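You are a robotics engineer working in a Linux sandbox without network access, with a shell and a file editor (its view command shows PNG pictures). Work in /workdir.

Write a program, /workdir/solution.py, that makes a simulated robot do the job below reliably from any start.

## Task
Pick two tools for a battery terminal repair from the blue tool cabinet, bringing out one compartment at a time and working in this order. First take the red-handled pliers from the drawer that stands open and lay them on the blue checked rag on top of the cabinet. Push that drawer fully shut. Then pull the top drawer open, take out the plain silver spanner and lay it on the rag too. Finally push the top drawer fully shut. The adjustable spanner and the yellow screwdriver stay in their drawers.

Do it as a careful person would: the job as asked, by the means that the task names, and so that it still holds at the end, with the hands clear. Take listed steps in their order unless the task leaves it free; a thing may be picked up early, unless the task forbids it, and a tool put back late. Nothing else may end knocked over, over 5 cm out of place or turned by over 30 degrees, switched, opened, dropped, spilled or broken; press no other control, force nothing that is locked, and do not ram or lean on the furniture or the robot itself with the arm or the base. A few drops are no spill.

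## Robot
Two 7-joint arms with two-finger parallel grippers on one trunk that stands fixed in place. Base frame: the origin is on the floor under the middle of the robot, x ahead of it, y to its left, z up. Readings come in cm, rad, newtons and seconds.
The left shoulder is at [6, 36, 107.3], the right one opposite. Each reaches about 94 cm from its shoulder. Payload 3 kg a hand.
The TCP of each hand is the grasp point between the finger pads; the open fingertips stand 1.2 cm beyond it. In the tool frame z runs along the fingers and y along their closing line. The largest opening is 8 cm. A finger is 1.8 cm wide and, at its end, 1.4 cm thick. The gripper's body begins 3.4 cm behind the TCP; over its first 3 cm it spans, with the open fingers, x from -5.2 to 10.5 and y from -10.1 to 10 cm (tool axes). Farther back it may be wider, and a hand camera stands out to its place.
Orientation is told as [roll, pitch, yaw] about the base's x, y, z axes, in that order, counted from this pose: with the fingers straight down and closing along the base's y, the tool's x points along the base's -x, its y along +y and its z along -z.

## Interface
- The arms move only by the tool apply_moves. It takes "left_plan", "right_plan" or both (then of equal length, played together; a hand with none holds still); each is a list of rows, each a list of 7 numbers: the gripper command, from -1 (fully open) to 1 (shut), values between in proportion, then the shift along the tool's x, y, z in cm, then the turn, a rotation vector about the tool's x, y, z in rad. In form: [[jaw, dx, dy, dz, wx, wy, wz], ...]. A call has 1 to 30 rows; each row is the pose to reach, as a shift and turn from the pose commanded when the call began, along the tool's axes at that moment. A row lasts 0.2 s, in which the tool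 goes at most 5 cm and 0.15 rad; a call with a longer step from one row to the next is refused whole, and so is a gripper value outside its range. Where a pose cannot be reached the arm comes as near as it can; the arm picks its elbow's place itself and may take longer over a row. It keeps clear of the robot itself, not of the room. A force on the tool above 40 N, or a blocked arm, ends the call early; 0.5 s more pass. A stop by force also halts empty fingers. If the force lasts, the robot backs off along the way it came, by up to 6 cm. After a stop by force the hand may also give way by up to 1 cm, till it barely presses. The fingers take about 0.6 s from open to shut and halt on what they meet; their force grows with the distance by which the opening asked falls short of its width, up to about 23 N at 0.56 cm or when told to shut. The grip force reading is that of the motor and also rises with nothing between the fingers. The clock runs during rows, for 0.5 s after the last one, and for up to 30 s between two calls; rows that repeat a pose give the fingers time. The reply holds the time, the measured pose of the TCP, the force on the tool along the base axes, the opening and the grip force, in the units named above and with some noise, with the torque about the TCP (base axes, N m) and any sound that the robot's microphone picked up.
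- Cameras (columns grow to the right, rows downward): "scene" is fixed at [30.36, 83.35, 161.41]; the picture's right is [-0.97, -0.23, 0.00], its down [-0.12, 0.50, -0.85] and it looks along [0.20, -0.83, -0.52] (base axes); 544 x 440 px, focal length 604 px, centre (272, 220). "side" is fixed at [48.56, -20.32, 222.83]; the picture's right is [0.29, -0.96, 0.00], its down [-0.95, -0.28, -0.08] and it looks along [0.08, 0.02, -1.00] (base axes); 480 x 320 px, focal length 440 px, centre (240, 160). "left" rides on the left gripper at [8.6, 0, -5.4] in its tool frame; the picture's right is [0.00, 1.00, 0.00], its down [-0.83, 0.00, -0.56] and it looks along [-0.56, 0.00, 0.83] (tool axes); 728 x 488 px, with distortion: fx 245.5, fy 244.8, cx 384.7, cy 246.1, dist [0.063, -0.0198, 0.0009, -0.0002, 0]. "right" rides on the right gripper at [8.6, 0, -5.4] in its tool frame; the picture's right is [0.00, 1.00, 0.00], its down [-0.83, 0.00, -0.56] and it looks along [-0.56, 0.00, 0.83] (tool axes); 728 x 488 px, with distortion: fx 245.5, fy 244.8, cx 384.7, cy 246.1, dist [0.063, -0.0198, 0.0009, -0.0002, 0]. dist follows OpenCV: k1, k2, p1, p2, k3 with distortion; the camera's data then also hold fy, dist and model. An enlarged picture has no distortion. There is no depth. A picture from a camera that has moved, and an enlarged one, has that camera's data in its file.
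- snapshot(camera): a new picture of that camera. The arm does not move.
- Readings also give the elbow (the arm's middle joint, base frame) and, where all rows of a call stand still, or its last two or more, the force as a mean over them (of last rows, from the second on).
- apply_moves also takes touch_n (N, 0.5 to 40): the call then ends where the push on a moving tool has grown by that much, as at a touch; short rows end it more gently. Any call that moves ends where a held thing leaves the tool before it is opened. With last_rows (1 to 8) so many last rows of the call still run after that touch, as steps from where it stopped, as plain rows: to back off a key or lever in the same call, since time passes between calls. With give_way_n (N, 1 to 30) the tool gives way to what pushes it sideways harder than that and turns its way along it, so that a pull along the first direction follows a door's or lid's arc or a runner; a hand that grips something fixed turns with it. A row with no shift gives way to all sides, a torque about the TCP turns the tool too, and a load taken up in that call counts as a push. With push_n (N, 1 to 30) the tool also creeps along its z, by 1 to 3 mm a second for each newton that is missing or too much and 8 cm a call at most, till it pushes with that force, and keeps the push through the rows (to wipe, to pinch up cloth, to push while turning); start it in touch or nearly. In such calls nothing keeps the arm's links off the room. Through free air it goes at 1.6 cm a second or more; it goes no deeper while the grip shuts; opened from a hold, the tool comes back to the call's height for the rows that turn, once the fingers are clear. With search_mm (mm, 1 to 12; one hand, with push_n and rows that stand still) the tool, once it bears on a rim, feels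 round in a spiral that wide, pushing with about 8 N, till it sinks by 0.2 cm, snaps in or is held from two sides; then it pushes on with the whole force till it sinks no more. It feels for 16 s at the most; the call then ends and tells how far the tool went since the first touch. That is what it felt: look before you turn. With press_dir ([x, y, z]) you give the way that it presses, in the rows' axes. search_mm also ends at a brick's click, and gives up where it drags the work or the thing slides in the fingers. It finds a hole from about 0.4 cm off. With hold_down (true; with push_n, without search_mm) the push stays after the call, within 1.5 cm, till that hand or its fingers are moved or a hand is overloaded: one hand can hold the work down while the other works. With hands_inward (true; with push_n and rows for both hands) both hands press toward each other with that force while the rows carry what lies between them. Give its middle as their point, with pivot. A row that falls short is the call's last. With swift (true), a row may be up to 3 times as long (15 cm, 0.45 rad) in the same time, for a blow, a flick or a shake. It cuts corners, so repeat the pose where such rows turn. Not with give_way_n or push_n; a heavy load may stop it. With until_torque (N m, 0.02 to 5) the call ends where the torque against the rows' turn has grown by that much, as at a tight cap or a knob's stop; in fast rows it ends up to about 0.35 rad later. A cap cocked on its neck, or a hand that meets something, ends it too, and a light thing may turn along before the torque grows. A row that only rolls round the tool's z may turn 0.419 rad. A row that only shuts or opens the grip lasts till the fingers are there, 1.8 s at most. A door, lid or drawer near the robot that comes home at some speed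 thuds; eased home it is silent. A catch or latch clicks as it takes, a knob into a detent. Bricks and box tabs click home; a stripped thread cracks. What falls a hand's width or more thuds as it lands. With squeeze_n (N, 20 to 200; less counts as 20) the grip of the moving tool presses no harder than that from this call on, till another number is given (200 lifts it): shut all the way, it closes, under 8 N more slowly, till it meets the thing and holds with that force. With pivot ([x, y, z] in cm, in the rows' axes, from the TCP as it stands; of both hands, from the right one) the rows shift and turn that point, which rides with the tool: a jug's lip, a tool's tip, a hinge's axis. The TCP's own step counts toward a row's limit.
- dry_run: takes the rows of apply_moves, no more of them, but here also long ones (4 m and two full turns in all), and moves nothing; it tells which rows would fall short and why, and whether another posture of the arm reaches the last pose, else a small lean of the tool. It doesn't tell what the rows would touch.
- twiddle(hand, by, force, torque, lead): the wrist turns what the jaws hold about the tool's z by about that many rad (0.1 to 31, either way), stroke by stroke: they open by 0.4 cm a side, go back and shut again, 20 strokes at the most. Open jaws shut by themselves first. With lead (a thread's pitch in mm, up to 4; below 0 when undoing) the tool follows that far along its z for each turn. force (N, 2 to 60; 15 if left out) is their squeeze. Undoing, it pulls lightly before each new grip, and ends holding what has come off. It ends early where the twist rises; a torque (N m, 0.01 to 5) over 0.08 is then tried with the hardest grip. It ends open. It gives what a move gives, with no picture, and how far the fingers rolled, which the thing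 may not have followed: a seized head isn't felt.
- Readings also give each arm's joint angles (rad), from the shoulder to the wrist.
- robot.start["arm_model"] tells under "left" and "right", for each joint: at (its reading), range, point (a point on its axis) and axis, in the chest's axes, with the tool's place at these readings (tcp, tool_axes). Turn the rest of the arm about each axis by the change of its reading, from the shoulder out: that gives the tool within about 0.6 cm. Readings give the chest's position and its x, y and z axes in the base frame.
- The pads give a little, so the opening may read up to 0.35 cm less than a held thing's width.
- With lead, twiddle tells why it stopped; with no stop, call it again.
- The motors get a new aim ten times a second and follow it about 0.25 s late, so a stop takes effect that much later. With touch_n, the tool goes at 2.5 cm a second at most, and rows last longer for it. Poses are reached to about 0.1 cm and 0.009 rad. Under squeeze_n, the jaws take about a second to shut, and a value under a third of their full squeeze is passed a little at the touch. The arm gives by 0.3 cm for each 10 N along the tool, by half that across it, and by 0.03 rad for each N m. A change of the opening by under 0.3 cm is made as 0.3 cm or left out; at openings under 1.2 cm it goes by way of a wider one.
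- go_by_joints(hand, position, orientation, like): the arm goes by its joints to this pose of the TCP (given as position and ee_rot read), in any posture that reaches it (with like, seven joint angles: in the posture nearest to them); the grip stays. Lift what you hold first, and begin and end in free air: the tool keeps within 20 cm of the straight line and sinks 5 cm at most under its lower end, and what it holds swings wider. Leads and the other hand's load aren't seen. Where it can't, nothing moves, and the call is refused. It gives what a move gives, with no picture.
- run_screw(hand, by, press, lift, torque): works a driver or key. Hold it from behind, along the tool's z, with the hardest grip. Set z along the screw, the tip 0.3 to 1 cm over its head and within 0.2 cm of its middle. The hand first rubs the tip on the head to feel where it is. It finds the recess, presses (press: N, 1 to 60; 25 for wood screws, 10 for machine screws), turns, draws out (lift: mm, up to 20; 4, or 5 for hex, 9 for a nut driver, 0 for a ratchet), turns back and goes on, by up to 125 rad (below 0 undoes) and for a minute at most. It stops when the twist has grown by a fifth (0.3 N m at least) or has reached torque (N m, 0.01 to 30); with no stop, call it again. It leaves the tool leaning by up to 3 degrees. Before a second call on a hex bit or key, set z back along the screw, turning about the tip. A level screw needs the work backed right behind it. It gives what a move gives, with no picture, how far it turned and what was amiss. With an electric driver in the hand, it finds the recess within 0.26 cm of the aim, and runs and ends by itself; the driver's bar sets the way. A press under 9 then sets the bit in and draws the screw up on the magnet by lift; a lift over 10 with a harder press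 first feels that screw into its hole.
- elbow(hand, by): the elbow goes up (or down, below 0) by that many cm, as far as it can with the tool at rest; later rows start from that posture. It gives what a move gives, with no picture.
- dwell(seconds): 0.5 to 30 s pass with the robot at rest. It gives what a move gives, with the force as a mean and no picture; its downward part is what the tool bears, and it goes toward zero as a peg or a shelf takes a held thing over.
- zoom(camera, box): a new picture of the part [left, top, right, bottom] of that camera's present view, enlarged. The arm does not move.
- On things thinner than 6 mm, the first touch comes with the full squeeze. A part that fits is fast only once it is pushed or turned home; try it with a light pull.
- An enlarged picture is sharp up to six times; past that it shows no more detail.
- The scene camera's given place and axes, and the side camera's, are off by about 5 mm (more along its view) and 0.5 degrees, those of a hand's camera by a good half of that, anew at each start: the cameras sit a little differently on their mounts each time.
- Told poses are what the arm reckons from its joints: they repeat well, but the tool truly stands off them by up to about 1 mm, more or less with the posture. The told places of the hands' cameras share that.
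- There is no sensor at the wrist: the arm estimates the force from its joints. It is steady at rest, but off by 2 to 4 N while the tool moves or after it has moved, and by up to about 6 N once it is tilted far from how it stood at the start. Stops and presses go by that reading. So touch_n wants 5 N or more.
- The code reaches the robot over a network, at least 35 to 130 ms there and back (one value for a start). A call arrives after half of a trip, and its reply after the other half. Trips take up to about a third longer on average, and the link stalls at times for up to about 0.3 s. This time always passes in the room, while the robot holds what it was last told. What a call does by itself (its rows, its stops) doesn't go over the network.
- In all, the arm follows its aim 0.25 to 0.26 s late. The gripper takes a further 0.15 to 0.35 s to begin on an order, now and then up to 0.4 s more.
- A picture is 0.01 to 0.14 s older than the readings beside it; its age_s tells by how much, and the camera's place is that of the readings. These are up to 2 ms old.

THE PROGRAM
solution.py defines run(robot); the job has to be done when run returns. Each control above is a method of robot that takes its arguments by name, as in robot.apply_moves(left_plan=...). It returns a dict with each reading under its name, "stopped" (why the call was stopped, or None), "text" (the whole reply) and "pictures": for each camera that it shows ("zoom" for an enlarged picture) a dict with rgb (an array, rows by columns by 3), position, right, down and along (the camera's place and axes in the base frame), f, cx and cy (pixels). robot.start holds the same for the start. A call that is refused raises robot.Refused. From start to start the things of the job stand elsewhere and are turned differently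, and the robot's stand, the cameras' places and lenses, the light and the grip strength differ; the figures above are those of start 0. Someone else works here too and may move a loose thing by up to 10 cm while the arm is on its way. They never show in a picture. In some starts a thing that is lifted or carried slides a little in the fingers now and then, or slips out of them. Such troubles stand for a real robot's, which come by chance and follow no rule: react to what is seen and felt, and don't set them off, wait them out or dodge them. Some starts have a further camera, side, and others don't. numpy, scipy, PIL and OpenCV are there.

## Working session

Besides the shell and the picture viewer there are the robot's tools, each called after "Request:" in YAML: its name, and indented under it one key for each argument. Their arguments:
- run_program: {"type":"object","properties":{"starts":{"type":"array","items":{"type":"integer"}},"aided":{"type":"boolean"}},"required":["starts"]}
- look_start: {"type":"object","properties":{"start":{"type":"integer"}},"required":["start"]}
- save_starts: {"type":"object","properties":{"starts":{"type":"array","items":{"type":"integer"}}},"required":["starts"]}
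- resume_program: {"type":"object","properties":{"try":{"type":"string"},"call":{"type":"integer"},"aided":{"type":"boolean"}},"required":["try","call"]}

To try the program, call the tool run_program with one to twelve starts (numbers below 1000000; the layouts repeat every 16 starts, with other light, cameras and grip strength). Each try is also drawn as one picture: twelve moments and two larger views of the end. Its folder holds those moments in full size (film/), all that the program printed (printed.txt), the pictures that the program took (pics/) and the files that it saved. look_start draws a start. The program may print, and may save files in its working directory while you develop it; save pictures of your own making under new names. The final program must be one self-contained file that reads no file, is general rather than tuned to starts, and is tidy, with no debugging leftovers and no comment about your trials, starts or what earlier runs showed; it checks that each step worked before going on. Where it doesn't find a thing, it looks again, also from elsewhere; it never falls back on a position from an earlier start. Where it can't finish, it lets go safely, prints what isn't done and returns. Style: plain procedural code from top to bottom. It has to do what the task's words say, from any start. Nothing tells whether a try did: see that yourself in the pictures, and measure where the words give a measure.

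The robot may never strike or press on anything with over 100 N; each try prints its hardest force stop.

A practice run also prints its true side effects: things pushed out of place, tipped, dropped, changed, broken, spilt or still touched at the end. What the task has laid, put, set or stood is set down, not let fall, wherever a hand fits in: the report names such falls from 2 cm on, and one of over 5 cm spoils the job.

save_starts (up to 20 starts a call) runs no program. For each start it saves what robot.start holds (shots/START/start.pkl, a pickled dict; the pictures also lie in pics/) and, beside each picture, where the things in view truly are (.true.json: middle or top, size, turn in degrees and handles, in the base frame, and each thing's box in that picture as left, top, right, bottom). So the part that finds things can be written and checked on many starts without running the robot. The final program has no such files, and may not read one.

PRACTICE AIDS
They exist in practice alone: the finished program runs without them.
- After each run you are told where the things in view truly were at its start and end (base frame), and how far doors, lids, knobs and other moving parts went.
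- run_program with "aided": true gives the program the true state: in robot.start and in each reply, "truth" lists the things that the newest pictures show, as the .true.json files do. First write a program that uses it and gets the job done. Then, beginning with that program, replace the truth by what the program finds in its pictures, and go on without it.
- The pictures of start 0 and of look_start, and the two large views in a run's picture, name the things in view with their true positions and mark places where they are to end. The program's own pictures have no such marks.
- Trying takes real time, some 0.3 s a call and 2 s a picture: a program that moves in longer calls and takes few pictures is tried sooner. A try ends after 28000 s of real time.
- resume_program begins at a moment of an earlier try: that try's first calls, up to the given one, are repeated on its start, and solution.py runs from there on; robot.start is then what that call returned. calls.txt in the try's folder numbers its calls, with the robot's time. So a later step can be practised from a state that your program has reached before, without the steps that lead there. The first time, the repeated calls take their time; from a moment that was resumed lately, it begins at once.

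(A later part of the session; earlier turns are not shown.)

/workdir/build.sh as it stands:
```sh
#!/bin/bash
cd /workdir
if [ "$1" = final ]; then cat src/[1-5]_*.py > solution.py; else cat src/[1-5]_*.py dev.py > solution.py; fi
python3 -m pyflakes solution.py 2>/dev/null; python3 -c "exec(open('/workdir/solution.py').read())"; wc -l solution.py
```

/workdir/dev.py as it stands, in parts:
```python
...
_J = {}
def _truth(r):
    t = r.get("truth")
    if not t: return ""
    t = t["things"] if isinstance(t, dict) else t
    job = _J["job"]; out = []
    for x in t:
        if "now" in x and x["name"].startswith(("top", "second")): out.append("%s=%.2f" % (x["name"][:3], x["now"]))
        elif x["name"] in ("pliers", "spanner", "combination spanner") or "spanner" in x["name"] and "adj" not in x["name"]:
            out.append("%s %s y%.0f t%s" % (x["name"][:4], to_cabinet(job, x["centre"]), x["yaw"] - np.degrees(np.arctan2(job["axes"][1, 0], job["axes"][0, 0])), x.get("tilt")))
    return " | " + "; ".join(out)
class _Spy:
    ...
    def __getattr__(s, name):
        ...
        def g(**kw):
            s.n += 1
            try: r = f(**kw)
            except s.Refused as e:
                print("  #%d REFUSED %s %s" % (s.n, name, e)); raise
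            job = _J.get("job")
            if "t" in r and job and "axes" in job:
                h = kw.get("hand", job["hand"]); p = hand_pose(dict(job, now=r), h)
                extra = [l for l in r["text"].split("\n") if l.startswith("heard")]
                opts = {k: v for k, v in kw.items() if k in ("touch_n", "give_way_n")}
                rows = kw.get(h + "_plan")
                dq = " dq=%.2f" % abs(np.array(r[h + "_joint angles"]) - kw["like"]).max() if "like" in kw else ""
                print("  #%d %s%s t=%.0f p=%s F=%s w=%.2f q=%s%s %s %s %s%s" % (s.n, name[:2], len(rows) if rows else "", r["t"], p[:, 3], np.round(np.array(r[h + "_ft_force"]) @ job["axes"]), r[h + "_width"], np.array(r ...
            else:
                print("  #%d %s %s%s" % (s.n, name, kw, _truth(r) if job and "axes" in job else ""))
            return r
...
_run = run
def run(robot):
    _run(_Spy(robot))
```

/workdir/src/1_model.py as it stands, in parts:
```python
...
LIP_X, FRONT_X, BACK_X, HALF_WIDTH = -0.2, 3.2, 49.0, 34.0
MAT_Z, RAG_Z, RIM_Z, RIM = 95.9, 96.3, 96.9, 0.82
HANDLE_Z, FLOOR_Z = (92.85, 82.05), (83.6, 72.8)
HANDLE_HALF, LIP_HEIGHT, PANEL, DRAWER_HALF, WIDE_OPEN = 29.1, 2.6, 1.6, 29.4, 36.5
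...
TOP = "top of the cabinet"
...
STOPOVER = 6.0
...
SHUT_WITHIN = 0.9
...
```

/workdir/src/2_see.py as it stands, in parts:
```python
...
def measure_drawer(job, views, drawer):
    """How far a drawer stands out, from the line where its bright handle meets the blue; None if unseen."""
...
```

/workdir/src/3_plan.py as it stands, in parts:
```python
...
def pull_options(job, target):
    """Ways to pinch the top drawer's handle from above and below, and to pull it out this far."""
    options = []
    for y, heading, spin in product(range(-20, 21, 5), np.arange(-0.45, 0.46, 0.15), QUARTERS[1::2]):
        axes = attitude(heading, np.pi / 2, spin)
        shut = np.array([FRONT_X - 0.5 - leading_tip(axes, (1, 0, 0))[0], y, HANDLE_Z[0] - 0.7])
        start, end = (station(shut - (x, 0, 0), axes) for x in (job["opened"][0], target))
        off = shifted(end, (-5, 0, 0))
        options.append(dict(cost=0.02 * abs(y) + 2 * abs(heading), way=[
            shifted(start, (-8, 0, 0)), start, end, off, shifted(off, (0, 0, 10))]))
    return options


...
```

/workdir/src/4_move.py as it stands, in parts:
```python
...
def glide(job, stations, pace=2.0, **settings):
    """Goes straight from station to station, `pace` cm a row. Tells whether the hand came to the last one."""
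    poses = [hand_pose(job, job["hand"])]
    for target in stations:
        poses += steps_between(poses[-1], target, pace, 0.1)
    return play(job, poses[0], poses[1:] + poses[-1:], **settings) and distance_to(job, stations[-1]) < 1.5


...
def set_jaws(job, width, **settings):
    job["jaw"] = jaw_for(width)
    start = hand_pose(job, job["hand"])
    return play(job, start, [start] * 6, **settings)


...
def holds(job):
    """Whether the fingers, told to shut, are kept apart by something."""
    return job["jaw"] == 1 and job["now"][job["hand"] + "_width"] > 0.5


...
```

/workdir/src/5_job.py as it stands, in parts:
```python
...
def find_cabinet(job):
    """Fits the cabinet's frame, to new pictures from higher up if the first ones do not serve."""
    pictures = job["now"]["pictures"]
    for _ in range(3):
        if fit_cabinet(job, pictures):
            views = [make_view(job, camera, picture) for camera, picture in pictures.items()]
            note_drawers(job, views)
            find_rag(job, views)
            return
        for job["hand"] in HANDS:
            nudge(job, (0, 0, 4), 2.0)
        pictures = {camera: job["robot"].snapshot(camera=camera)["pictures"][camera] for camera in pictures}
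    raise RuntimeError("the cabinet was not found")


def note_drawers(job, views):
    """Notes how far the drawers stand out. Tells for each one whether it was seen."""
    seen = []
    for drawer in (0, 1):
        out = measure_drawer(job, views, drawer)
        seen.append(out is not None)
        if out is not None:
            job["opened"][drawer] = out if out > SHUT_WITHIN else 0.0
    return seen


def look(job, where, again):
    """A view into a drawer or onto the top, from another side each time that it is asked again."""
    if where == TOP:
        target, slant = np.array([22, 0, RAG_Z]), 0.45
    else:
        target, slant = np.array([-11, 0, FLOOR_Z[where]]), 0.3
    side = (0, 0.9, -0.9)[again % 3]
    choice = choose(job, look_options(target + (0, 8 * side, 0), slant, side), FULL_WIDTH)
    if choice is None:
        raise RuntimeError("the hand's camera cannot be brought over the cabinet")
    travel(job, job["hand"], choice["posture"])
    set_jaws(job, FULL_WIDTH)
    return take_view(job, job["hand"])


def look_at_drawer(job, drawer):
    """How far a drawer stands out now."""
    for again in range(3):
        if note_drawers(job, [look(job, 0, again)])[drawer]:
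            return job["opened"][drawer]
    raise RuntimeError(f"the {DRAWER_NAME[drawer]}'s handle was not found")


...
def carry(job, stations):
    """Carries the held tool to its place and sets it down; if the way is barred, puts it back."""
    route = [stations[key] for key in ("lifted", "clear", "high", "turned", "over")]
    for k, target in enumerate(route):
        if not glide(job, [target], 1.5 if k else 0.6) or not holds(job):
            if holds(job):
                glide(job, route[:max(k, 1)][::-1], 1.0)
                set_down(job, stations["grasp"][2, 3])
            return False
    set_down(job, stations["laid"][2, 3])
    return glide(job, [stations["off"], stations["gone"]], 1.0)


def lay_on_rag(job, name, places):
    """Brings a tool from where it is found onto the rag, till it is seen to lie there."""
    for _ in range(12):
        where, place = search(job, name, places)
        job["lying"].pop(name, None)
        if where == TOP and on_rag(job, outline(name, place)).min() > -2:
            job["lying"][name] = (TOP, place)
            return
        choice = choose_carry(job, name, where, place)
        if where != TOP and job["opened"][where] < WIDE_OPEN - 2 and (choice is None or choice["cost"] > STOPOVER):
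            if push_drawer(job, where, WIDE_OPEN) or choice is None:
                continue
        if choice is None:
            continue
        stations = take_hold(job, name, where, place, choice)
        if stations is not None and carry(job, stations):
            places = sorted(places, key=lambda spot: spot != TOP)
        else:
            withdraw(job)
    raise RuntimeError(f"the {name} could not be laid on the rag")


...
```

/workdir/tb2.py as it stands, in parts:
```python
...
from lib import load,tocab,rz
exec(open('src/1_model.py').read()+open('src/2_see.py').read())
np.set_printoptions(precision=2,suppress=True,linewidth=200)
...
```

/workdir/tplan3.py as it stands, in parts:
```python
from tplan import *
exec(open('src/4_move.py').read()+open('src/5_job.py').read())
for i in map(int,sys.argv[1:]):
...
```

View /workdir/runs/005_start0/film.png

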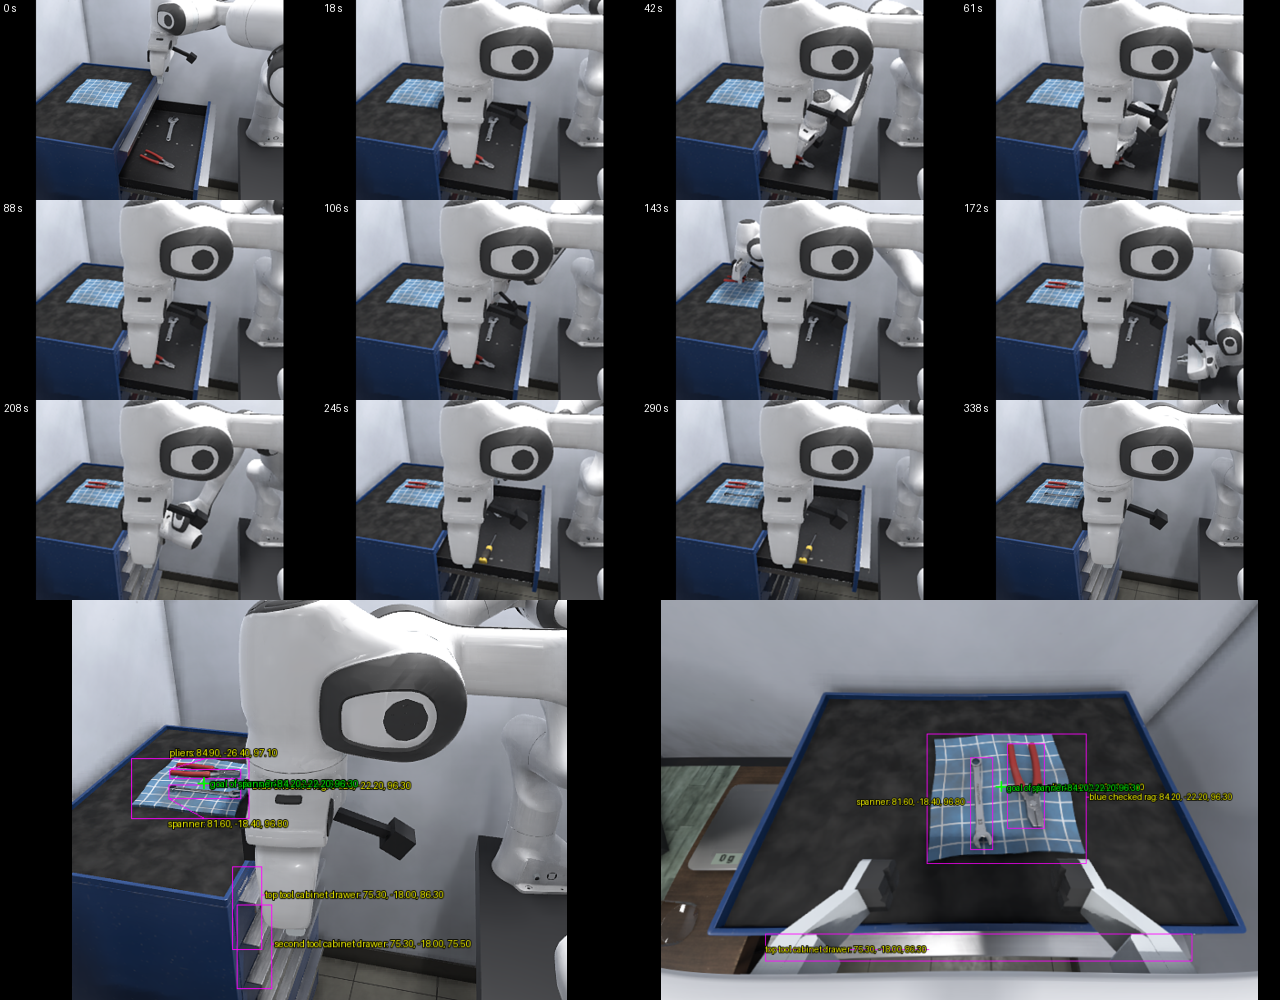

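```bash
cd /workdir && sed -E 's/ q=\[[^]]*\]//; s/  +/ /g' runs/005_start0/printed.txt | cut -c1-215 | head -190
```

```text
FIND_CABINET []
 fit_cabinet (np.True_, array([ 59.19, -17.82, 0. ]), np.float64(0.01568500515026935)) (1.4s)
 measure_drawer (0, 0.36) (0.0s)
 measure_drawer (1, 30.01) (0.1s)
 find_rag (True, array([24.92, -4.3 , 0.05]), 0.89) (0.1s)
PARK ['left']
 #1 go t=5 p=[-17.31 59.22 124.39] F=[0. 1. 0.] w=8.01 dq=0.01 | plie [-6.59 11.62 73.7 ] y158 t1; sec=30.00; top=0.00
LAY_ON_RAG ['pliers', [1, 'top of the cabinet']]
LOOK [1, 0]
 choose cost 0.0/0.2 {} goal None q [ 0.13 -0.1 0.27 2.37 0.15 1.14 0.31] at [-14.6 -0. 98.53] z [-0.29 -0. -0.96] (0.1s)
 #2 go t=7 p=[-14.55 -0.08 98.54] F=[ 1. -1. 0.] w=8.01 dq=0.02 | plie [-6.59 11.62 73.7 ] y158 t1; sec=30.00; top=0.00
 #3 ap6 t=10 p=[-14.56 0.03 98.54] F=[ 1. -1. 1.] w=8.01 | plie [-6.59 11.62 73.7 ] y158 t1; sec=30.00; top=0.00
 #4 snapshot {'camera': 'right'} | plie [-6.59 11.62 73.7 ] y158 t1; sec=30.00; top=0.00
 measure_drawer (0, 27.56) (0.0s)
 measure_drawer (1, None) (0.0s)
 find_tool pliers in 1: [-24.91 -29.1 ] y-3 fit 0.00 (0.5s)
 find_tool adjustable spanner in 1: [-24.91 -29.1 ] y-3 fit 0.00 (0.3s)
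LOOK ['top of the cabinet', 0]
 choose cost 0.0/0.6 {} goal None q [ 0.09 -0.08 0.12 2.16 -1.44 0.18 -1.58] at [ 7.1 -0. 117.58] z [ 0.87 0. -0.5 ] (0.1s)
 #5 go t=13 p=[ -2.45 -4.3 104.06] F=[-1. -0. -1.] w=8.01 dq=0.01 | plie [-6.59 11.62 73.7 ] y158 t1; sec=30.00; top=0.00
 #6 go t=14 p=[ 5.35 -3.54 112.14] F=[-0. -0. -2.] w=8.01 dq=0.02 | plie [-6.59 11.62 73.7 ] y158 t1; sec=30.00; top=0.00
 #7 go t=16 p=[ 7.1 -0.03 117.56] F=[-0. 0. -2.] w=8.01 dq=0.03 | plie [-6.59 11.62 73.7 ] y158 t1; sec=30.00; top=0.00
 #8 ap6 t=18 p=[ 7.1 -0.01 117.55] F=[-1. 0. -2.] w=8.01 | plie [-6.59 11.62 73.7 ] y158 t1; sec=30.00; top=0.00
 #9 snapshot {'camera': 'right'} | plie [-6.59 11.62 73.7 ] y158 t1; sec=30.00; top=0.00
 find_rag (True, array([25.42, -4.3 , 0.05]), 0.91) (0.0s)
 find_tool pliers in top of the cabinet: [36.07 -5.75] y-80 fit 0.21 (0.6s)
LOOK [1, 1]
 choose cost 0.0/0.5 {} goal None q [ 0.18 0. 0.37 2.26 -0.11 1.16 -0.29] at [-13.24 4.38 98.53] z [-0.18 -0.23 -0.96] (0.1s)
 #10 go t=21 p=[ 2.91 -0.13 108.48] F=[ 1. 1. -2.] w=8.01 dq=0.03 | plie [-6.59 11.62 73.7 ] y158 t1; sec=30.00; top=0.00
 #11 go t=22 p=[-13.34 4.43 98.52] F=[ 0. -1. -0.] w=8.01 dq=0.06 | plie [-6.59 11.62 73.7 ] y158 t1; sec=30.00; top=0.00
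 #12 ap6 t=24 p=[-13.28 4.39 98.54] F=[ 1. -1. -0.] w=8.01 | plie [-6.59 11.62 73.7 ] y158 t1; sec=30.00; top=0.00
 #13 snapshot {'camera': 'right'} | plie [-6.59 11.62 73.7 ] y158 t1; sec=30.00; top=0.00
 measure_drawer (0, 0.67) (0.0s)
 measure_drawer (1, 29.83) (0.0s)
 find_tool pliers in 1: [-6.98 10.9 ] y157 fit 0.89 (0.5s)
 find_tool adjustable spanner in 1: [ -7.98 -14.35] y-87 fit 0.80 (0.3s)
 choose cost 0.3/1.9 {'u': 0.3, 'width': 4.7, 'facing': 3.14, 'tilt': 0.2, 'spin': 3.14, 'skew': 0.0} goal [25.68 -9.29 0.05] q [ 0.66 -0.1 0.01 2.34 -0.24 0.82 -1.92] at [-11.54 11.48 102.44] z [ 0.18 -0.08 -0.98] 
TAKE_HOLD ['pliers', 1]
 #14 go t=29 p=[-12.4 6.49 99.48] F=[ 1. -1. -1.] w=8.01 dq=0.12 | plie [-6.59 11.62 73.7 ] y158 t1; sec=30.00; top=0.00
 #15 go t=30 p=[-11.76 8.87 100.85] F=[-0. -1. -0.] w=8.01 dq=0.01 | plie [-6.59 11.62 73.7 ] y158 t1; sec=30.00; top=0.00
 #16 go t=32 p=[-11.59 11.49 102.4 ] F=[-0. -1. -1.] w=8.01 dq=0.10 | plie [-6.59 11.62 73.7 ] y158 t1; sec=30.00; top=0.00
 #17 ap6 t=34 p=[-11.58 11.47 102.41] F=[-0. -1. -1.] w=8.01 | plie [-6.59 11.62 73.7 ] y158 t1; sec=30.00; top=0.00
 #18 ap11 t=42 p=[-11.62 11.49 82.49] F=[ 0. -1. -0.] w=8.01 {'touch_n': 10} | plie [-6.59 11.62 73.7 ] y158 t1; sec=30.00; top=0.00
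 #19 snapshot {'camera': 'right'} | plie [-6.59 11.62 73.7 ] y158 t1; sec=30.00; top=0.00
 find_tool pliers in 1: [-6.98 11.15] y157 fit 0.90 (0.4s)
 #20 ap16 t=46 p=[-7.19 11.24 76.54] F=[-0. -1. -1.] w=8.01 {'touch_n': 10} | plie [-6.59 11.62 73.7 ] y158 t1; sec=30.00; top=0.00
 #21 ap20 t=51 p=[-7.25 11.27 74.29] F=[ 1. -1. -1.] w=8.01 {'touch_n': 6} STOP stopped in row 18 (right hand): the force on the tool changed by as much as was asked; the commanded pose now | plie [-6.59 11.62 73.7 
 #22 ap1 t=51 p=[-7.23 11.28 74.38] F=[ 1. -1. -1.] w=8.01 | plie [-6.59 11.62 73.7 ] y158 t1; sec=30.00; top=0.00
 #23 ap6 t=54 p=[-7.23 11.27 74.37] F=[ 1. -1. -1.] w=4.86 | plie [-6.49 11.82 73.7 ] y158 t1; sec=30.00; top=0.00
CARRY []
 #24 ap5 t=55 p=[-7.34 11.25 76.55] F=[ 0. -1. -1.] w=3.30 STOP stopped in row 5 (right hand): the held thing left the tool; the commanded pose is now the measured one | plie [-6.69 11.72 73.7 ] y160 t1; sec=30.00; 
 #25 ap2 t=56 p=[-7.31 11.25 76.56] F=[-0. -0. -1.] w=0.00 | plie [-6.69 11.72 73.7 ] y160 t1; sec=30.00; top=0.00
SET_DOWN [np.float64(74.25488229112504)]
 #26 ap18 t=58 p=[-7.25 11.32 75.84] F=[ 1. -0. -0.] w=0.00 {'touch_n': 6} STOP stopped in row 6 (right hand): the force on the tool changed by as much as was asked; the commanded pose now l | plie [-6.69 11.72 73.6
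 #27 ap14 t=59 p=[-7.26 11.3 75.84] F=[-0. -0. 0.] w=0.00 {'touch_n': 10} STOP stopped in row 4 (right hand): the force on the tool changed by as much as was asked; the commanded pose now l | plie [-6.69 11.72 73.6 
 #28 ap14 t=60 p=[-7.26 11.3 75.84] F=[-0. -1. 0.] w=0.00 {'touch_n': 14} STOP stopped in row 5 (right hand): the force on the tool changed by as much as was asked; the commanded pose now l | plie [-6.69 11.72 73.6 
 #29 ap1 t=61 p=[-7.29 11.26 75.91] F=[-0. -0. -1.] w=0.00 | plie [-6.69 11.72 73.7 ] y160 t1; sec=29.99; top=0.00
 #30 ap6 t=63 p=[-7.29 11.26 75.91] F=[-0. -0. -1.] w=1.61 | plie [-6.69 11.72 73.7 ] y160 t1; sec=29.99; top=0.00
WITHDRAW []
 #31 ap19 t=77 p=[-13.16 11.61 103.86] F=[ 0. -1. -1.] w=1.61 {'touch_n': 15} | plie [-6.69 11.72 73.7 ] y160 t1; sec=29.99; top=0.00
LOOK [1, 0]
 choose cost 0.0/0.4 {} goal None q [ 0.54 -0.09 -0.14 2.37 0.11 1.14 0.34] at [-14.6 -0. 98.53] z [-0.29 -0. -0.96] (0.1s)
 #32 go t=79 p=[-12.92 7.12 101.76] F=[ 1. -1. -1.] w=1.61 dq=0.07 | plie [-6.69 11.72 73.7 ] y160 t1; sec=29.99; top=0.00
 #33 go t=81 p=[-13.58 3.24 99.91] F=[ 0. -1. -1.] w=1.61 dq=0.01 | plie [-6.69 11.72 73.7 ] y160 t1; sec=29.99; top=0.00
 #34 go t=83 p=[-14.59 0. 98.49] F=[-0. -0. 0.] w=1.61 dq=0.08 | plie [-6.69 11.72 73.7 ] y160 t1; sec=29.99; top=0.00
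 #35 ap6 t=85 p=[-14.59 -0.02 98.49] F=[ 0. -1. 0.] w=7.98 | plie [-6.69 11.72 73.7 ] y160 t1; sec=29.99; top=0.00
 #36 snapshot {'camera': 'right'} | plie [-6.69 11.72 73.7 ] y160 t1; sec=29.99; top=0.00
 measure_drawer (0, 27.58) (0.0s)
 measure_drawer (1, None) (0.0s)
 find_tool pliers in 1: [-24.73 -29.1 ] y-3 fit 0.00 (0.4s)
 find_tool adjustable spanner in 1: [-24.73 -29.1 ] y-3 fit 0.00 (0.2s)
LOOK ['top of the cabinet', 0]
 choose cost 0.0/0.6 {} goal None q [ 0.67 -0.08 -0.44 2.16 -1.48 0.22 -1.57] at [ 7.1 -0. 117.58] z [ 0.87 0. -0.5 ] (0.1s)
 #37 go t=88 p=[ -2.61 -4.22 103.94] F=[ 1. -1. -1.] w=7.98 dq=0.11 | plie [-6.69 11.72 73.7 ] y160 t1; sec=29.99; top=0.00
 #38 go t=90 p=[ 5.18 -3.4 111.96] F=[-0. -0. -3.] w=7.98 dq=0.07 | plie [-6.69 11.72 73.7 ] y160 t1; sec=29.99; top=0.00
 #39 go t=91 p=[ 7.12 -0.03 117.53] F=[-0. -0. -3.] w=7.98 dq=0.19 | plie [-6.69 11.72 73.7 ] y160 t1; sec=29.99; top=0.00
 #40 ap6 t=93 p=[ 7.07 -0.01 117.58] F=[-0. -0. -3.] w=7.98 | plie [-6.69 11.72 73.7 ] y160 t1; sec=29.99; top=0.00
 #41 snapshot {'camera': 'right'} | plie [-6.69 11.72 73.7 ] y160 t1; sec=29.99; top=0.00
 find_rag (True, array([25.42, -4.3 , 0.05]), 0.91) (0.0s)
 find_tool pliers in top of the cabinet: [36.07 -5.75] y-80 fit 0.22 (0.5s)
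LOOK [1, 1]
 choose cost 0.0/0.5 {} goal None q [ 0.61 0. -0.06 2.26 -0.11 1.16 -0.29] at [-13.24 4.38 98.53] z [-0.18 -0.23 -0.96] (0.1s)
 #42 go t=96 p=[ 2.78 -0.09 108.51] F=[ 1. -0. -2.] w=7.98 dq=0.00 | plie [-6.69 11.72 73.7 ] y160 t1; sec=29.99; top=0.00
 #43 go t=98 p=[-13.26 4.42 98.55] F=[ 2. -0. -0.] w=7.98 dq=0.00 | plie [-6.69 11.72 73.7 ] y160 t1; sec=29.99; top=0.00
 #44 ap6 t=100 p=[-13.22 4.39 98.56] F=[ 2. -0. -0.] w=7.98 | plie [-6.69 11.72 73.7 ] y160 t1; sec=29.99; top=0.00
 #45 snapshot {'camera': 'right'} | plie [-6.69 11.72 73.7 ] y160 t1; sec=29.99; top=0.00
 measure_drawer (0, 0.66) (0.0s)
 measure_drawer (1, 29.86) (0.0s)
 find_tool pliers in 1: [-7.01 10.9 ] y159 fit 0.88 (0.4s)
 find_tool adjustable spanner in 1: [ -8.01 -14.35] y-87 fit 0.81 (0.3s)
 choose cost 0.3/1.7 {'u': 0.3, 'width': 4.7, 'facing': 3.14, 'tilt': 0.18, 'spin': 0.0, 'skew': 0.0} goal [25.68 -9.29 0.05] q [ 0.62 -0.1 0.04 2.34 -0.21 0.82 1.16] at [-11.57 11.39 102.44] z [ 0.17 -0.06 -0.98] (
TAKE_HOLD ['pliers', 1]
 #46 go t=104 p=[-12.09 7.75 100.23] F=[ 0. -0. -2.] w=7.98 dq=0.01 | plie [-6.69 11.72 73.7 ] y160 t1; sec=29.99; top=0.00
 #47 go t=106 p=[-11.59 11.32 102.41] F=[ 1. -2. -1.] w=7.98 dq=0.00 | plie [-6.69 11.72 73.7 ] y160 t1; sec=29.99; top=0.00
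 #48 ap6 t=108 p=[-11.55 11.33 102.41] F=[ 1. -1. -2.] w=7.98 | plie [-6.69 11.72 73.7 ] y160 t1; sec=29.99; top=0.00
 #49 ap11 t=116 p=[-11.56 11.39 82.43] F=[ 0. -0. -1.] w=7.98 {'touch_n': 10} | plie [-6.69 11.72 73.7 ] y160 t1; sec=29.99; top=0.00
 #50 snapshot {'camera': 'right'} | plie [-6.69 11.72 73.7 ] y160 t1; sec=29.99; top=0.00
 find_tool pliers in 1: [-7.01 10.9 ] y160 fit 0.92 (0.4s)
 #51 ap16 t=121 p=[-7.31 11.05 76.59] F=[ 0. -0. -0.] w=7.98 {'touch_n': 10} | plie [-6.69 11.72 73.7 ] y160 t1; sec=29.99; top=0.00
 #52 ap20 t=125 p=[-7.28 11. 74.29] F=[ 0. -1. -0.] w=7.98 {'touch_n': 6} STOP stopped in row 19 (right hand): the force on the tool changed by as much as was asked; the commanded pose now | plie [-6.69 11.72 73.7 ]
 #53 ap1 t=126 p=[-7.28 11.01 74.39] F=[ 1. -0. -0.] w=7.98 | plie [-6.69 11.72 73.7 ] y160 t1; sec=29.99; top=0.00
 #54 ap6 t=128 p=[-7.27 10.99 74.39] F=[ 0. -0. -0.] w=4.89 | plie [-6.69 11.62 73.7 ] y160 t1; sec=29.99; top=0.00
CARRY []
 #55 ap5 t=130 p=[-7.24 10.95 76.49] F=[ 0. -0. -4.] w=4.89 | plie [-6.69 11.52 75.8 ] y160 t1; sec=29.99; top=0.00
 #56 ap5 t=131 p=[-11.62 11.01 80.26] F=[-1. -1. -3.] w=4.89 | plie [-10.99 11.62 79.6 ] y160 t1; sec=29.99; top=0.00
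 #57 ap15 t=135 p=[-11.54 11.04 101.26] F=[ 1. -0. -3.] w=4.86 | plie [-10.99 11.62 100.6 ] y160 t1; sec=29.99; top=0.00
 #58 ap6 t=136 p=[-11.62 11.04 101.23] F=[-0. 0. -3.] w=4.86 | plie [-11.39 11.82 100.5 ] y-178 t1; sec=29.99; top=0.00
 #59 ap30 t=143 p=[ 25.45 -9.27 101.36] F=[-0. -0. -3.] w=4.86 | plie [ 25.71 -8.59 100.6 ] y-177 t1; sec=29.99; top=0.00
SET_DOWN [np.float64(97.74173904742898)]
 #60 ap25 t=148 p=[25.45 -9.27 97.87] F=[ 1. -2. -1.] w=4.86 {'touch_n': 6} STOP stopped in row 21 (right hand): the force on the tool changed by as much as was asked; the commanded pose now | plie [25.71 -8.59 97.1
 #61 ap1 t=149 p=[25.45 -9.28 97.92] F=[ 1. -1. -3.] w=4.86 | plie [25.71 -8.59 97.2 ] y-177 t0; sec=29.99; top=0.00
 #62 ap6 t=151 p=[25.45 -9.27 97.92] F=[ 1. -2. -1.] w=6.45 | plie [25.71 -8.59 97.1 ] y-177 t0; sec=29.99; top=0.00
 #63 ap11 t=153 p=[ 24.29 -9.3 107.11] F=[-1. -1. -1.] w=6.47 | plie [25.71 -8.59 97.1 ] y-177 t0; sec=29.99; top=0.00
LOOK ['top of the cabinet', 0]
 choose cost 0.0/0.7 {} goal None q [ 0.21 -0.08 0. 2.16 -1.45 0.19 -1.58] at [ 7.1 -0. 117.58] z [ 0.87 0. -0.5 ] (0.1s)
 #64 go t=155 p=[ 22.97 -12.18 113.61] F=[ 0. 1. -2.] w=6.47 dq=0.01 | plie [25.71 -8.59 97.1 ] y-177 t0; sec=29.99; top=0.00
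 #65 go t=157 p=[ 18.09 -7.88 118.48] F=[-0. 0. -3.] w=6.47 dq=0.03 | plie [25.71 -8.59 97.1 ] y-177 t0; sec=29.99; top=0.00
 #66 go t=158 p=[ 7.02 0.03 117.65] F=[ 0. 0. -2.] w=6.47 dq=0.05 | plie [25.71 -8.59 97.1 ] y-177 t0; sec=29.99; top=0.00
 #67 ap6 t=160 p=[ 7.14 -0.03 117.61] F=[-0. 1. -3.] w=7.98 | plie [25.71 -8.59 97.1 ] y-177 t0; sec=29.99; top=0.00
 #68 snapshot {'camera': 'right'} | plie [25.71 -8.59 97.1 ] y-177 t0; sec=29.99; top=0.00
 find_rag (True, array([25.42, -4.3 , 0.05]), 0.75) (0.0s)
 find_tool pliers in top of the cabinet: [25.82 -9.25] y-176 fit 0.88 (0.5s)
PUSH_DRAWER [1, 0.0]
 choose cost 0.2/1.9 {} goal None q [ 0.88 0. 0.58 2.84 -1.56 1.19 -0.32] at [-34. 12. 89.35] z [ 0.93 -0. -0.36] (0.2s)
 #69 go t=163 p=[-14.53 15.43 97.45] F=[-0. 0. -2.] w=7.98 dq=0.03 | plie [25.71 -8.59 97.1 ] y-177 t0; sec=29.99; top=0.00
 #70 go t=165 p=[-34.01 12.01 89.38] F=[-0. 1. -2.] w=7.98 dq=0.04 | plie [25.71 -8.59 97.1 ] y-177 t0; sec=29.99; top=0.00
 #71 ap6 t=168 p=[-33.99 12. 89.37] F=[ 0. 1. -2.] w=0.00 | plie [25.71 -8.59 97.1 ] y-177 t0; sec=29.99; top=0.00
 #72 ap6 t=172 p=[-34.04 11.93 80.31] F=[-1. 2. -2.] w=0.00 {'touch_n': 10} | plie [25.71 -8.59 97.1 ] y-177 t0; sec=29.99; top=0.00
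 #73 ap7 t=174 p=[-31.62 12.04 80.31] F=[-3. 1. -3.] w=0.00 | plie [25.71 -8.59 97.1 ] y-177 t0; sec=29.99; top=0.00
 #74 ap29 t=180 p=[-3.69 12.09 80.33] F=[-5. 2. -4.] w=0.00 | plie [25.71 -8.59 97.1 ] y-177 t0; sec=2.03; top=0.00
 #75 ap25 t=184 p=[-1.67 11.95 80.36] F=[-3. 1. -3.] w=0.00 {'touch_n': 12} ['heard: click'] STOP stopped in row 18 (right hand): the force on the tool changed by as much as was asked; the commanded pose now | plie 
 #76 ap9 t=187 p=[-9.72 12.08 88.32] F=[-0. 1. -3.] w=0.00 | plie [25.71 -8.59 97.1 ] y-177 t0; sec=-0.00; top=0.00
LOOK [0, 0]
 choose cost 0.0/0.6 {} goal None q [ 0.48 -0.21 -0.08 2.21 0.1 1.42 0.37] at [-14.6 -0. 109.33] z [-0.29 -0. -0.96] (0.1s)
 #77 go t=189 p=[-4.96 0.29 97.22] F=[-0. 1. -4.] w=0.00 dq=0.06 | plie [25.71 -8.59 97.1 ] y-177 t0; sec=-0.00; top=0.00
 #78 go t=191 p=[ -9.41 -5.23 102.09] F=[ 1. 0. -3.] w=0.00 dq=0.11 | plie [25.71 -8.59 97.1 ] y-177 t0; sec=-0.00; top=0.00
 #79 go t=193 p=[-14.59 -0.03 109.3 ] F=[ 1. -0. 0.] w=0.00 dq=0.02 | plie [25.71 -8.59 97.1 ] y-177 t0; sec=-0.00; top=0.00
 #80 ap6 t=195 p=[-14.58 -0.03 109.32] F=[ 1. -0. -0.] w=8.01 | plie [25.71 -8.59 97.1 ] y-177 t0; sec=-0.00; top=0.00
 #81 snapshot {'camera': 'right'} | plie [25.71 -8.59 97.1 ] y-177 t0; sec=-0.00; top=0.00
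 measure_drawer (0, 0.3) (0.0s)
 measure_drawer (1, 0.4) (0.0s)
OPEN_TOP_DRAWER []
 choose cost 1.0/3.9 {} goal None q [ 1.23 0.4 -0.39 2.42 -1.76 1.35 1.26] at [-6.77 5. 92.15] z [ 0.9 -0.43 -0. ] (0.3s)
 #82 go t=198 p=[-12.85 -4.79 100.08] F=[ 1. 1. -2.] w=8.01 dq=0.24 | plie [25.71 -8.59 97.1 ] y-177 t0; sec=-0.00; top=0.00
 #83 go t=199 p=[-8.69 -3.8 95.89] F=[-0. 1. -4.] w=8.01 dq=0.03 | plie [25.71 -8.59 97.1 ] y-177 t0; sec=-0.00; top=0.00
 #84 go t=201 p=[-6.77 5.01 92.15] F=[-1. 1. -4.] w=8.01 dq=0.05 | plie [25.71 -8.59 97.1 ] y-177 t0; sec=-0.00; top=0.00
 #85 ap6 t=203 p=[-6.77 5.01 92.15] F=[-1. 1. -4.] w=6.99 | plie [25.71 -8.59 97.1 ] y-177 t0; sec=-0.00; top=0.00
 #86 ap3 t=204 p=[-2.74 5.04 92.1 ] F=[-2. 2. -3.] w=6.99 | plie [25.71 -8.59 97.1 ] y-177 t0; sec=-0.00; top=0.00
 #87 ap15 t=208 p=[ 1.21 4.95 92.17] F=[-0. 2. -4.] w=6.99 {'touch_n': 8} | plie [25.71 -8.59 97.1 ] y-177 t0; sec=-0.00; top=0.00
 #88 ap6 t=210 p=[ 1.21 4.96 91.98] F=[-1. 2. -8.] w=1.59 {'give_way_n': 4} | plie [25.71 -8.59 97.1 ] y-177 t0; sec=-0.00; top=0.03
 #89 ap11 t=213 p=[-1.12 4.93 92. ] F=[ 3. 2. -11.] w=1.59 {'give_way_n': 8} | plie [25.71 -8.59 97.1 ] y-177 t0; sec=-0.00; top=2.37
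 #90 ap30 t=220 p=[-30.35 4.89 92.08] F=[ 2. -3. -10.] w=1.51 {'give_way_n': 8} | plie [25.71 -8.59 97.1 ] y-177 t0; sec=-0.00; top=31.65
 #91 ap5 t=221 p=[-35.19 4.88 92.08] F=[ 1. -3. -6.] w=1.51 {'give_way_n': 8} | plie [25.71 -8.59 97.1 ] y-177 t0; sec=-0.00; top=36.50
 #92 ap6 t=224 p=[-35.27 4.99 91.92] F=[-2. 2. -4.] w=6.99 {'give_way_n': 4} | plie [25.71 -8.59 97.1 ] y-177 t0; sec=-0.00; top=36.50
 #93 ap18 t=228 p=[-40.28 5.01 101.91] F=[-1. 2. -4.] w=6.99 | plie [25.71 -8.59 97.1 ] y-177 t0; sec=-0.00; top=36.50
LOOK [0, 0]
 choose cost 0.0/0.5 {} goal None q [ 1.34 -0.34 -0.86 2.21 -0.11 1.42 0.57] at [-14.6 -0. 109.33] z [-0.29 -0. -0.96] (0.1s)
 #94 go t=230 p=[-35.75 4.73 101.57] F=[-0. 1. -4.] w=6.99 dq=0.06 | plie [25.71 -8.59 97.1 ] y-177 t0; sec=-0.00; top=36.50
 #95 go t=231 p=[-27.8 5.28 104.01] F=[ 1. 1. -2.] w=6.99 dq=0.07 | plie [25.71 -8.59 97.1 ] y-177 t0; sec=-0.00; top=36.50
 #96 go t=232 p=[-14.61 0.01 109.38] F=[ 0. 0. -1.] w=6.99 dq=0.02 | plie [25.71 -8.59 97.1 ] y-177 t0; sec=-0.00; top=36.50
 #97 ap6 t=234 p=[-14.62 -0.02 109.37] F=[ 1. -0. -1.] w=7.98 | plie [25.71 -8.59 97.1 ] y-177 t0; sec=-0.00; top=36.50
 #98 snapshot {'camera': 'right'} | plie [25.71 -8.59 97.1 ] y-177 t0; sec=-0.00; top=36.50; span [ -6.69 -15.58 84.1 ] y145 t1
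 measure_drawer (0, 35.99) (0.0s)
 measure_drawer (1, None) (0.0s)
LAY_ON_RAG ['spanner', [0, 'top of the cabinet']]
LOOK [0, 0]
 choose cost 0.0/0.0 {} goal None q [ 1.35 -0.35 -0.88 2.21 -0.12 1.42 0.57] at [-14.6 -0. 109.33] z [-0.29 -0. -0.96] (0.1s)
 #99 ap6 t=236 p=[-14.62 -0.02 109.37] F=[ 1. -1. -1.] w=7.98 | plie [25.71 -8.59 97.1 ] y-177 t0; sec=-0.00; top=36.50; span [ -6.69 -15.58 84.1 ] y145 t1
 #100 snapshot {'camera': 'right'} | plie [25.71 -8.59 97.1 ] y-177 t0; sec=-0.00; top=36.50; span [ -6.69 -15.58 84.1 ] y145 t1
 measure_drawer (0, 36.0) (0.0s)
 measure_drawer (1, None) (0.0s)
 find_tool spanner in 0: [ -6.65 -15.6 ] y145 fit 0.73 (0.3s)
 find_tool screwdriver in 0: [-13.15 14.15] y-96 fit 0.80 (0.4s)
 choose cost 0.7/2.1 {'u': 2.5, 'width': 1.4, 'facing': 3.14, 'tilt': 0.0, 'spin': 0.0, 'skew': 0.0} goal [22.91 -0.43 0.05] q [ 0.04 -0.36 0.06 2.58 0.03 0.92 0.69] at [-12.32 -14.17 102.4 ] z [ 0. 0. -1.] (1.0s)
TAKE_HOLD ['spanner', 0]
 #101 go t=241 p=[-12.86 -6.01 107.25] F=[ 1. 1. -0.] w=7.98 dq=0.04 | plie [25.71 -8.59 97.1 ] y-177 t0; sec=-0.00; top=36.50; span [ -6.69 -15.58 84.1 ] y145 t1
 #102 go t=243 p=[-12.34 -14.19 102.41] F=[-0. -0. -1.] w=7.98 dq=0.00 | plie [25.71 -8.59 97.1 ] y-177 t0; sec=-0.00; top=36.50; span [ -6.69 -15.58 84.1 ] y145 t1
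 #103 ap6 t=245 p=[-12.33 -14.17 102.41] F=[-0. -0. -1.] w=4.08 | plie [25.71 -8.59 97.1 ] y-177 t0; sec=-0.00; top=36.50; span [ -6.69 -15.58 84.1 ] y145 t1
 #104 ap6 t=249 p=[-12.28 -14.21 93.22] F=[ 0. 0. -0.] w=4.08 {'touch_n': 10} | plie [25.71 -8.59 97.1 ] y-177 t0; sec=-0.00; top=36.50; span [ -6.69 -15.58 84.1 ] y145 t1
 #105 snapshot {'camera': 'right'} | plie [25.71 -8.59 97.1 ] y-177 t0; sec=-0.00; top=36.50; span [ -6.69 -15.58 84.1 ] y145 t1
 find_tool spanner in 0: [ -6.4 -15.85] y145 fit 0.75 (0.3s)
 #106 ap16 t=253 p=[ -8.43 -14.41 87.17] F=[ 1. -0. -0.] w=4.08 {'touch_n': 10} | plie [25.71 -8.59 97.1 ] y-177 t0; sec=-0.00; top=36.50; span [ -6.69 -15.58 84.1 ] y145 t1
 #107 ap20 t=258 p=[ -8.4 -14.37 84.96] F=[-0. -1. -0.] w=4.08 {'touch_n': 6} STOP stopped in row 19 (right hand): the force on the tool changed by as much as was asked; the commanded pose now | plie [25.71 -8.59 97
 #108 ap1 t=258 p=[ -8.39 -14.49 85.06] F=[ 0. -0. -1.] w=4.08 | plie [25.71 -8.59 97.1 ] y-177 t0; sec=-0.00; top=36.50; span [ -6.69 -15.58 84.1 ] y145 t1
 #109 ap6 t=261 p=[ -8.41 -14.44 85.06] F=[ 0. -0. -1.] w=1.35 | plie [25.71 -8.59 97.1 ] y-177 t0; sec=-0.00; top=36.50; span [ -6.79 -15.68 84.1 ] y146 t1
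CARRY []
 #110 ap5 t=262 p=[ -8.44 -14.43 87.2 ] F=[ 1. 1. -2.] w=1.35 | plie [25.71 -8.59 97.1 ] y-177 t0; sec=-0.00; top=36.50; span [ -6.79 -15.68 86.2 ] y146 t1
 #111 ap5 t=264 p=[-12.39 -14.33 90.87] F=[ 1. 1. -2.] w=1.35 | plie [25.71 -8.59 97.1 ] y-177 t0; sec=-0.00; top=36.50; span [-10.79 -15.58 89.9 ] y146 t1
 #112 ap8 t=266 p=[-12.32 -14.49 101.1 ] F=[ 1. -0. -1.] w=1.35 | plie [25.71 -8.59 97.1 ] y-177 t0; sec=-0.00; top=36.50; span [-10.69 -15.78 100.2 ] y146 t1
 #113 ap8 t=268 p=[-12.28 -14.32 101.14] F=[ 0. -0. -2.] w=1.35 | plie [25.71 -8.59 97.1 ] y-177 t0; sec=-0.00; top=36.50; span [-10.29 -14.38 100.2 ] y-177 t0
```

```bash
cd /workdir && python3 - <<'EOF'
p='src/1_model.py';s=open(p).read()
s=s.replace("(83.6, 72.8)","(83.75, 72.95)").replace("95.9, 96.3, 96.9","95.9, 96.45, 96.9")
open(p,'w').write(s)
p='src/3_plan.py';s=open(p).read()
s=s.replace("y, HANDLE_Z[0] - 0.7])","y, HANDLE_Z[0] - 0.8])")
open(p,'w').write(s)
p='src/5_job.py';s=open(p).read()
s=s.replace("            note_drawers(job, views)\n            find_rag","            note_drawer(job, views, 1)\n            find_rag")
a=s.index("def note_drawers");b=s.index("def look(")
s=s[:a]+'''def note_drawer(job, views, drawer):
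    """Notes how far a drawer stands out. Tells whether its handle was seen."""
    out = measure_drawer(job, views, drawer)
    if out is not None:
        job["opened"][drawer] = out if out > SHUT_WITHIN else 0.0
    return out is not None


'''+s[b:]
s=s.replace("note_drawers(job, [look(job, 0, again)])[drawer]","note_drawer(job, [look(job, 0, again)], drawer)").replace("            note_drawers(job, views)\n","            note_drawer(job, views, where)\n")
s=s.replace('''        if not glide(job, [target], 1.5 if k else 0.6) or not holds(job):
            if holds(job):''','''        if not glide(job, [target], 1.5 if k else 0.6) or not holds(job):
            set_jaws(job, 0)
            if holds(job):''')
s=s.replace('''        if where != TOP and job["opened"][where] < WIDE_OPEN - 2 and (choice is None or choice["cost"] > STOPOVER):
''','''        cramped = where != TOP and place[0] > -10 and job["opened"][where] < WIDE_OPEN - 2
        if cramped and (choice is None or choice["cost"] > 2.5):
''')
open(p,'w').write(s)
p='dev.py';s=open(p).read()
s=s.replace("_J = {}\n","_J = {}\n_log = open('log.txt', 'w', buffering=1)\n_print = print\ndef print(*a):\n    _print(*a, file=_log)\n    if str(a[0]).startswith(('Done', 'Stopped', 'The hand')): _print(*a)\n")
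s=s.replace("_log = open('log.txt', 'w', buffering=1)\n","").replace("file=_log","file=_J['log']").replace("    _run(_Spy(robot))","    _J['log'] = open('log.txt', 'w', buffering=1)\n    _run(_Spy(robot))")
s=s.replace('''    job = _J["job"]; out = []''','''    job = _J["job"]; out = []''').replace('''    return " | " + "; ".join(out)''','''    out = [o for o in out if o not in _J.setdefault("said", {}).values()]
    for o in out: _J["said"][o[:3]] = o
    return " | " + "; ".join(out) if out else ""''')
s=s.replace('r["stopped"][:110]','r["stopped"].replace("stopped in ","").replace("the force on the tool ","")[:75]')
open(p,'w').write(s)
EOF
cat > lg.sh <<'EOF'
#!/bin/bash
# lg.sh rundir [pattern]  : compact log
sed -E 's/ q=\[[^]]*\]//; s/ q \[[^]]*\]//; s/  +/ /g; s/\[ /[/g; s/ \]/]/g; s/top of the cabinet/TOP/g; s/np.float64//g; s/\(right hand\)|\(left hand\)//; s/changed by as much as was asked.*( \||$)/touch\1/' $1/log.txt | cut -c1-${W:-200} | grep -E "${2:-.}"
EOF
chmod +x lg.sh; ./build.sh
```

```text
1170 solution.py
```

Request:
run_program:
  starts: [4,14,15,13]
  aided: true

```text
start 4: the program ran to its end; ended at 243 s after 106 calls; force stops 0; side effects: none; picture: runs/006_start4/film.png
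truly, at the start (base frame, cm): pliers middle [50.3, -3.8, 73.7], turned -65.0 degrees; blue checked rag middle [94.2, -12.2, 96.3], its own corners [[81.1, -0.5, 96.3], [82.3, -24.4, 96.3], [106.5, -23.4, 96.3], [105.3, 0.5, 96.3]], 100% lying open; second tool cabinet drawer middle [55.3, -8.0, 75.5], slid to 30.0 (shut 0.0, open 37.5); top tool cabinet drawer middle [85.3, -8.0, 86.3], slid to 0.0 (shut 0.0, open 37.5)
truly, at the end (base frame, cm): pliers middle [91.1, -18.4, 97.1], turned -177.0 degrees; blue checked rag middle [94.2, -12.2, 96.3], its own corners [[81.1, -0.5, 96.3], [82.4, -24.4, 96.3], [106.6, -23.3, 96.3], [105.3, 0.5, 96.3]], 100% lying open; second tool cabinet drawer middle [85.3, -8.0, 75.5], slid to -0.0 (shut 0.0, open 37.5); top tool cabinet drawer middle [48.7, -8.0, 86.3], slid to 36.51 (shut 0.0, open 37.5); spanner middle [59.5, -30.3, 84.1], turned -167.0 degrees; flat screwdriver middle [58.6, 5.9, 85.3], turned -95.0 degrees
truly, parts that move: second tool cabinet drawer slides from 0 (shut) to 375 (open) mm: 300 at the start, -0 to 306.4 on the way, -0 at the end; top tool cabinet drawer slides from 0 (shut) to 375 (open) mm: 0 at the start, 0 to 365.1 on the way, 365.1 at the end; third tool cabinet drawer slides from 0 (shut) to 375 (open) mm: 0 at the start, 0 to 0 on the way, 0 at the end; fourth tool cabinet drawer slides from 0 (shut) to 375 (open) mm: 0 at the start, 0 to 0 on the way, 0 at the end; digital scale tare button slides from 0 (shut) to 2 (open) mm: -0 at the start, -0 to -0 on the way, -0 at the end
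Stopped, since the spanner could not be laid on the rag. Not done: lay the spanner on the rag; shut the top drawer; check the tools on the rag.

start 14: the program ran to its end; ended at 93 s after 42 calls; force stops 0; side effects: none; picture: runs/006_start14/film.png
truly, at the start (base frame, cm): pliers middle [44.6, 36.1, 73.7], turned 104.0 degrees; blue checked rag middle [82.3, 58.0, 96.3], its own corners [[64.8, 57.0, 96.3], [82.5, 41.0, 96.3], [98.8, 58.8, 96.3], [81.1, 74.8, 96.3]], 100% lying open; second tool cabinet drawer middle [51.8, 33.4, 75.5], slid to 30.0 (shut 0.0, open 37.5); top tool cabinet drawer middle [73.0, 54.7, 86.3], slid to 0.0 (shut 0.0, open 37.5)
truly, at the end (base frame, cm): pliers middle [49.5, 40.8, 73.7], turned 146.0 degrees; blue checked rag middle [82.3, 58.0, 96.3], its own corners [[64.8, 57.0, 96.3], [82.5, 41.0, 96.3], [98.8, 58.8, 96.3], [81.1, 74.8, 96.3]], 100% lying open; second tool cabinet drawer middle [51.8, 33.4, 75.5], slid to 30.0 (shut 0.0, open 37.5); top tool cabinet drawer middle [73.0, 54.7, 86.3], slid to 0.0 (shut 0.0, open 37.5)
truly, parts that move: second tool cabinet drawer slides from 0 (shut) to 375 (open) mm: 300 at the start, 300 to 300 on the way, 300 at the end; top tool cabinet drawer slides from 0 (shut) to 375 (open) mm: 0 at the start, 0 to 0 on the way, 0 at the end; third tool cabinet drawer slides from 0 (shut) to 375 (open) mm: 0 at the start, 0 to 0 on the way, 0 at the end; fourth tool cabinet drawer slides from 0 (shut) to 375 (open) mm: 0 at the start, 0 to 0 on the way, 0 at the end
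Stopped, since the pliers could not be found. Not done: lay the pliers on the rag; shut their drawer; open the top drawer; lay the spanner on the rag; shut the top drawer; check the tools on the rag.

start 15: the program ran to its end; ended at 438 s after 223 calls; force stops 0; side effects: none; picture: runs/006_start15/film.png
truly, at the start (base frame, cm): pliers middle [58.6, 11.7, 73.7], turned -30.0 degrees; blue checked rag middle [84.2, -12.2, 96.3], its own corners [[71.1, -0.5, 96.3], [72.3, -24.4, 96.3], [96.5, -23.4, 96.3], [95.3, 0.5, 96.3]], 100% lying open; second tool cabinet drawer middle [45.3, -8.0, 75.5], slid to 30.0 (shut 0.0, open 37.5); top tool cabinet drawer middle [75.3, -8.0, 86.3], slid to 0.0 (shut 0.0, open 37.5)
truly, at the end (base frame, cm): pliers middle [82.7, -16.4, 97.1], turned 3.0 degrees; blue checked rag middle [85.7, -13.4, 96.3], its own corners [[71.0, -4.5, 96.3], [75.7, -27.1, 96.3], [99.3, -22.6, 96.3], [94.6, 0.9, 96.3]], 100% lying open; second tool cabinet drawer middle [75.3, -8.0, 75.5], slid to -0.0 (shut 0.0, open 37.5); top tool cabinet drawer middle [38.8, -8.0, 86.3], slid to 36.5 (shut 0.0, open 37.5); spanner middle [59.3, -30.4, 84.1], turned 151.0 degrees; flat screwdriver middle [42.1, 10.5, 85.3], turned -95.0 degrees
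truly, parts that move: second tool cabinet drawer slides from 0 (shut) to 375 (open) mm: 300 at the start, -0 to 365.6 on the way, -0 at the end; top tool cabinet drawer slides from 0 (shut) to 375 (open) mm: 0 at the start, 0 to 365 on the way, 365 at the end; third tool cabinet drawer slides from 0 (shut) to 375 (open) mm: 0 at the start, 0 to 0 on the way, 0 at the end; digital scale tare button slides from 0 (shut) to 2 (open) mm: -0 at the start, -0 to -0 on the way, -0 at the end; fourth tool cabinet drawer slides from 0 (shut) to 375 (open) mm: 0 at the start, 0 to 0 on the way, 0 at the end
Stopped, since the spanner could not be laid on the rag. Not done: lay the spanner on the rag; shut the top drawer; check the tools on the rag.

start 13: the program ran to its end; ended at 365 s after 147 calls; force stops 0; side effects: none; picture: runs/006_start13/film.png
truly, at the start (base frame, cm): pliers middle [71.8, 13.1, 73.7], turned 36.0 degrees; blue checked rag middle [94.2, -12.2, 96.3], its own corners [[81.1, -0.5, 96.3], [82.3, -24.4, 96.3], [106.5, -23.4, 96.3], [105.3, 0.5, 96.3]], 100% lying open; second tool cabinet drawer middle [55.3, -8.0, 75.5], slid to 30.0 (shut 0.0, open 37.5); top tool cabinet drawer middle [85.3, -8.0, 86.3], slid to 0.0 (shut 0.0, open 37.5)
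truly, at the end (base frame, cm): pliers middle [91.1, -18.3, 97.1], turned 3.0 degrees; blue checked rag middle [94.2, -12.2, 96.3], its own corners [[81.1, -0.5, 96.3], [82.4, -24.4, 96.3], [106.5, -23.4, 96.3], [105.3, 0.5, 96.3]], 100% lying open; second tool cabinet drawer middle [85.3, -8.0, 75.5], slid to -0.0 (shut 0.0, open 37.5); top tool cabinet drawer middle [85.3, -8.0, 86.3], slid to -0.0 (shut 0.0, open 37.5); spanner middle [91.8, -8.0, 96.8], turned 4.0 degrees
truly, parts that move: second tool cabinet drawer slides from 0 (shut) to 375 (open) mm: 300 at the start, -0 to 366.2 on the way, -0 at the end; top tool cabinet drawer slides from 0 (shut) to 375 (open) mm: 0 at the start, 0 to 364.8 on the way, -0 at the end; third tool cabinet drawer slides from 0 (shut) to 375 (open) mm: 0 at the start, 0 to 0 on the way, 0 at the end; digital scale tare button slides from 0 (shut) to 2 (open) mm: -0 at the start, -0 to -0 on the way, -0 at the end; fourth tool cabinet drawer slides from 0 (shut) to 375 (open) mm: 0 at the start, 0 to 0 on the way, 0 at the end
Stopped, since the top drawer does not shut. Not done: shut the top drawer; check the tools on the rag.
```

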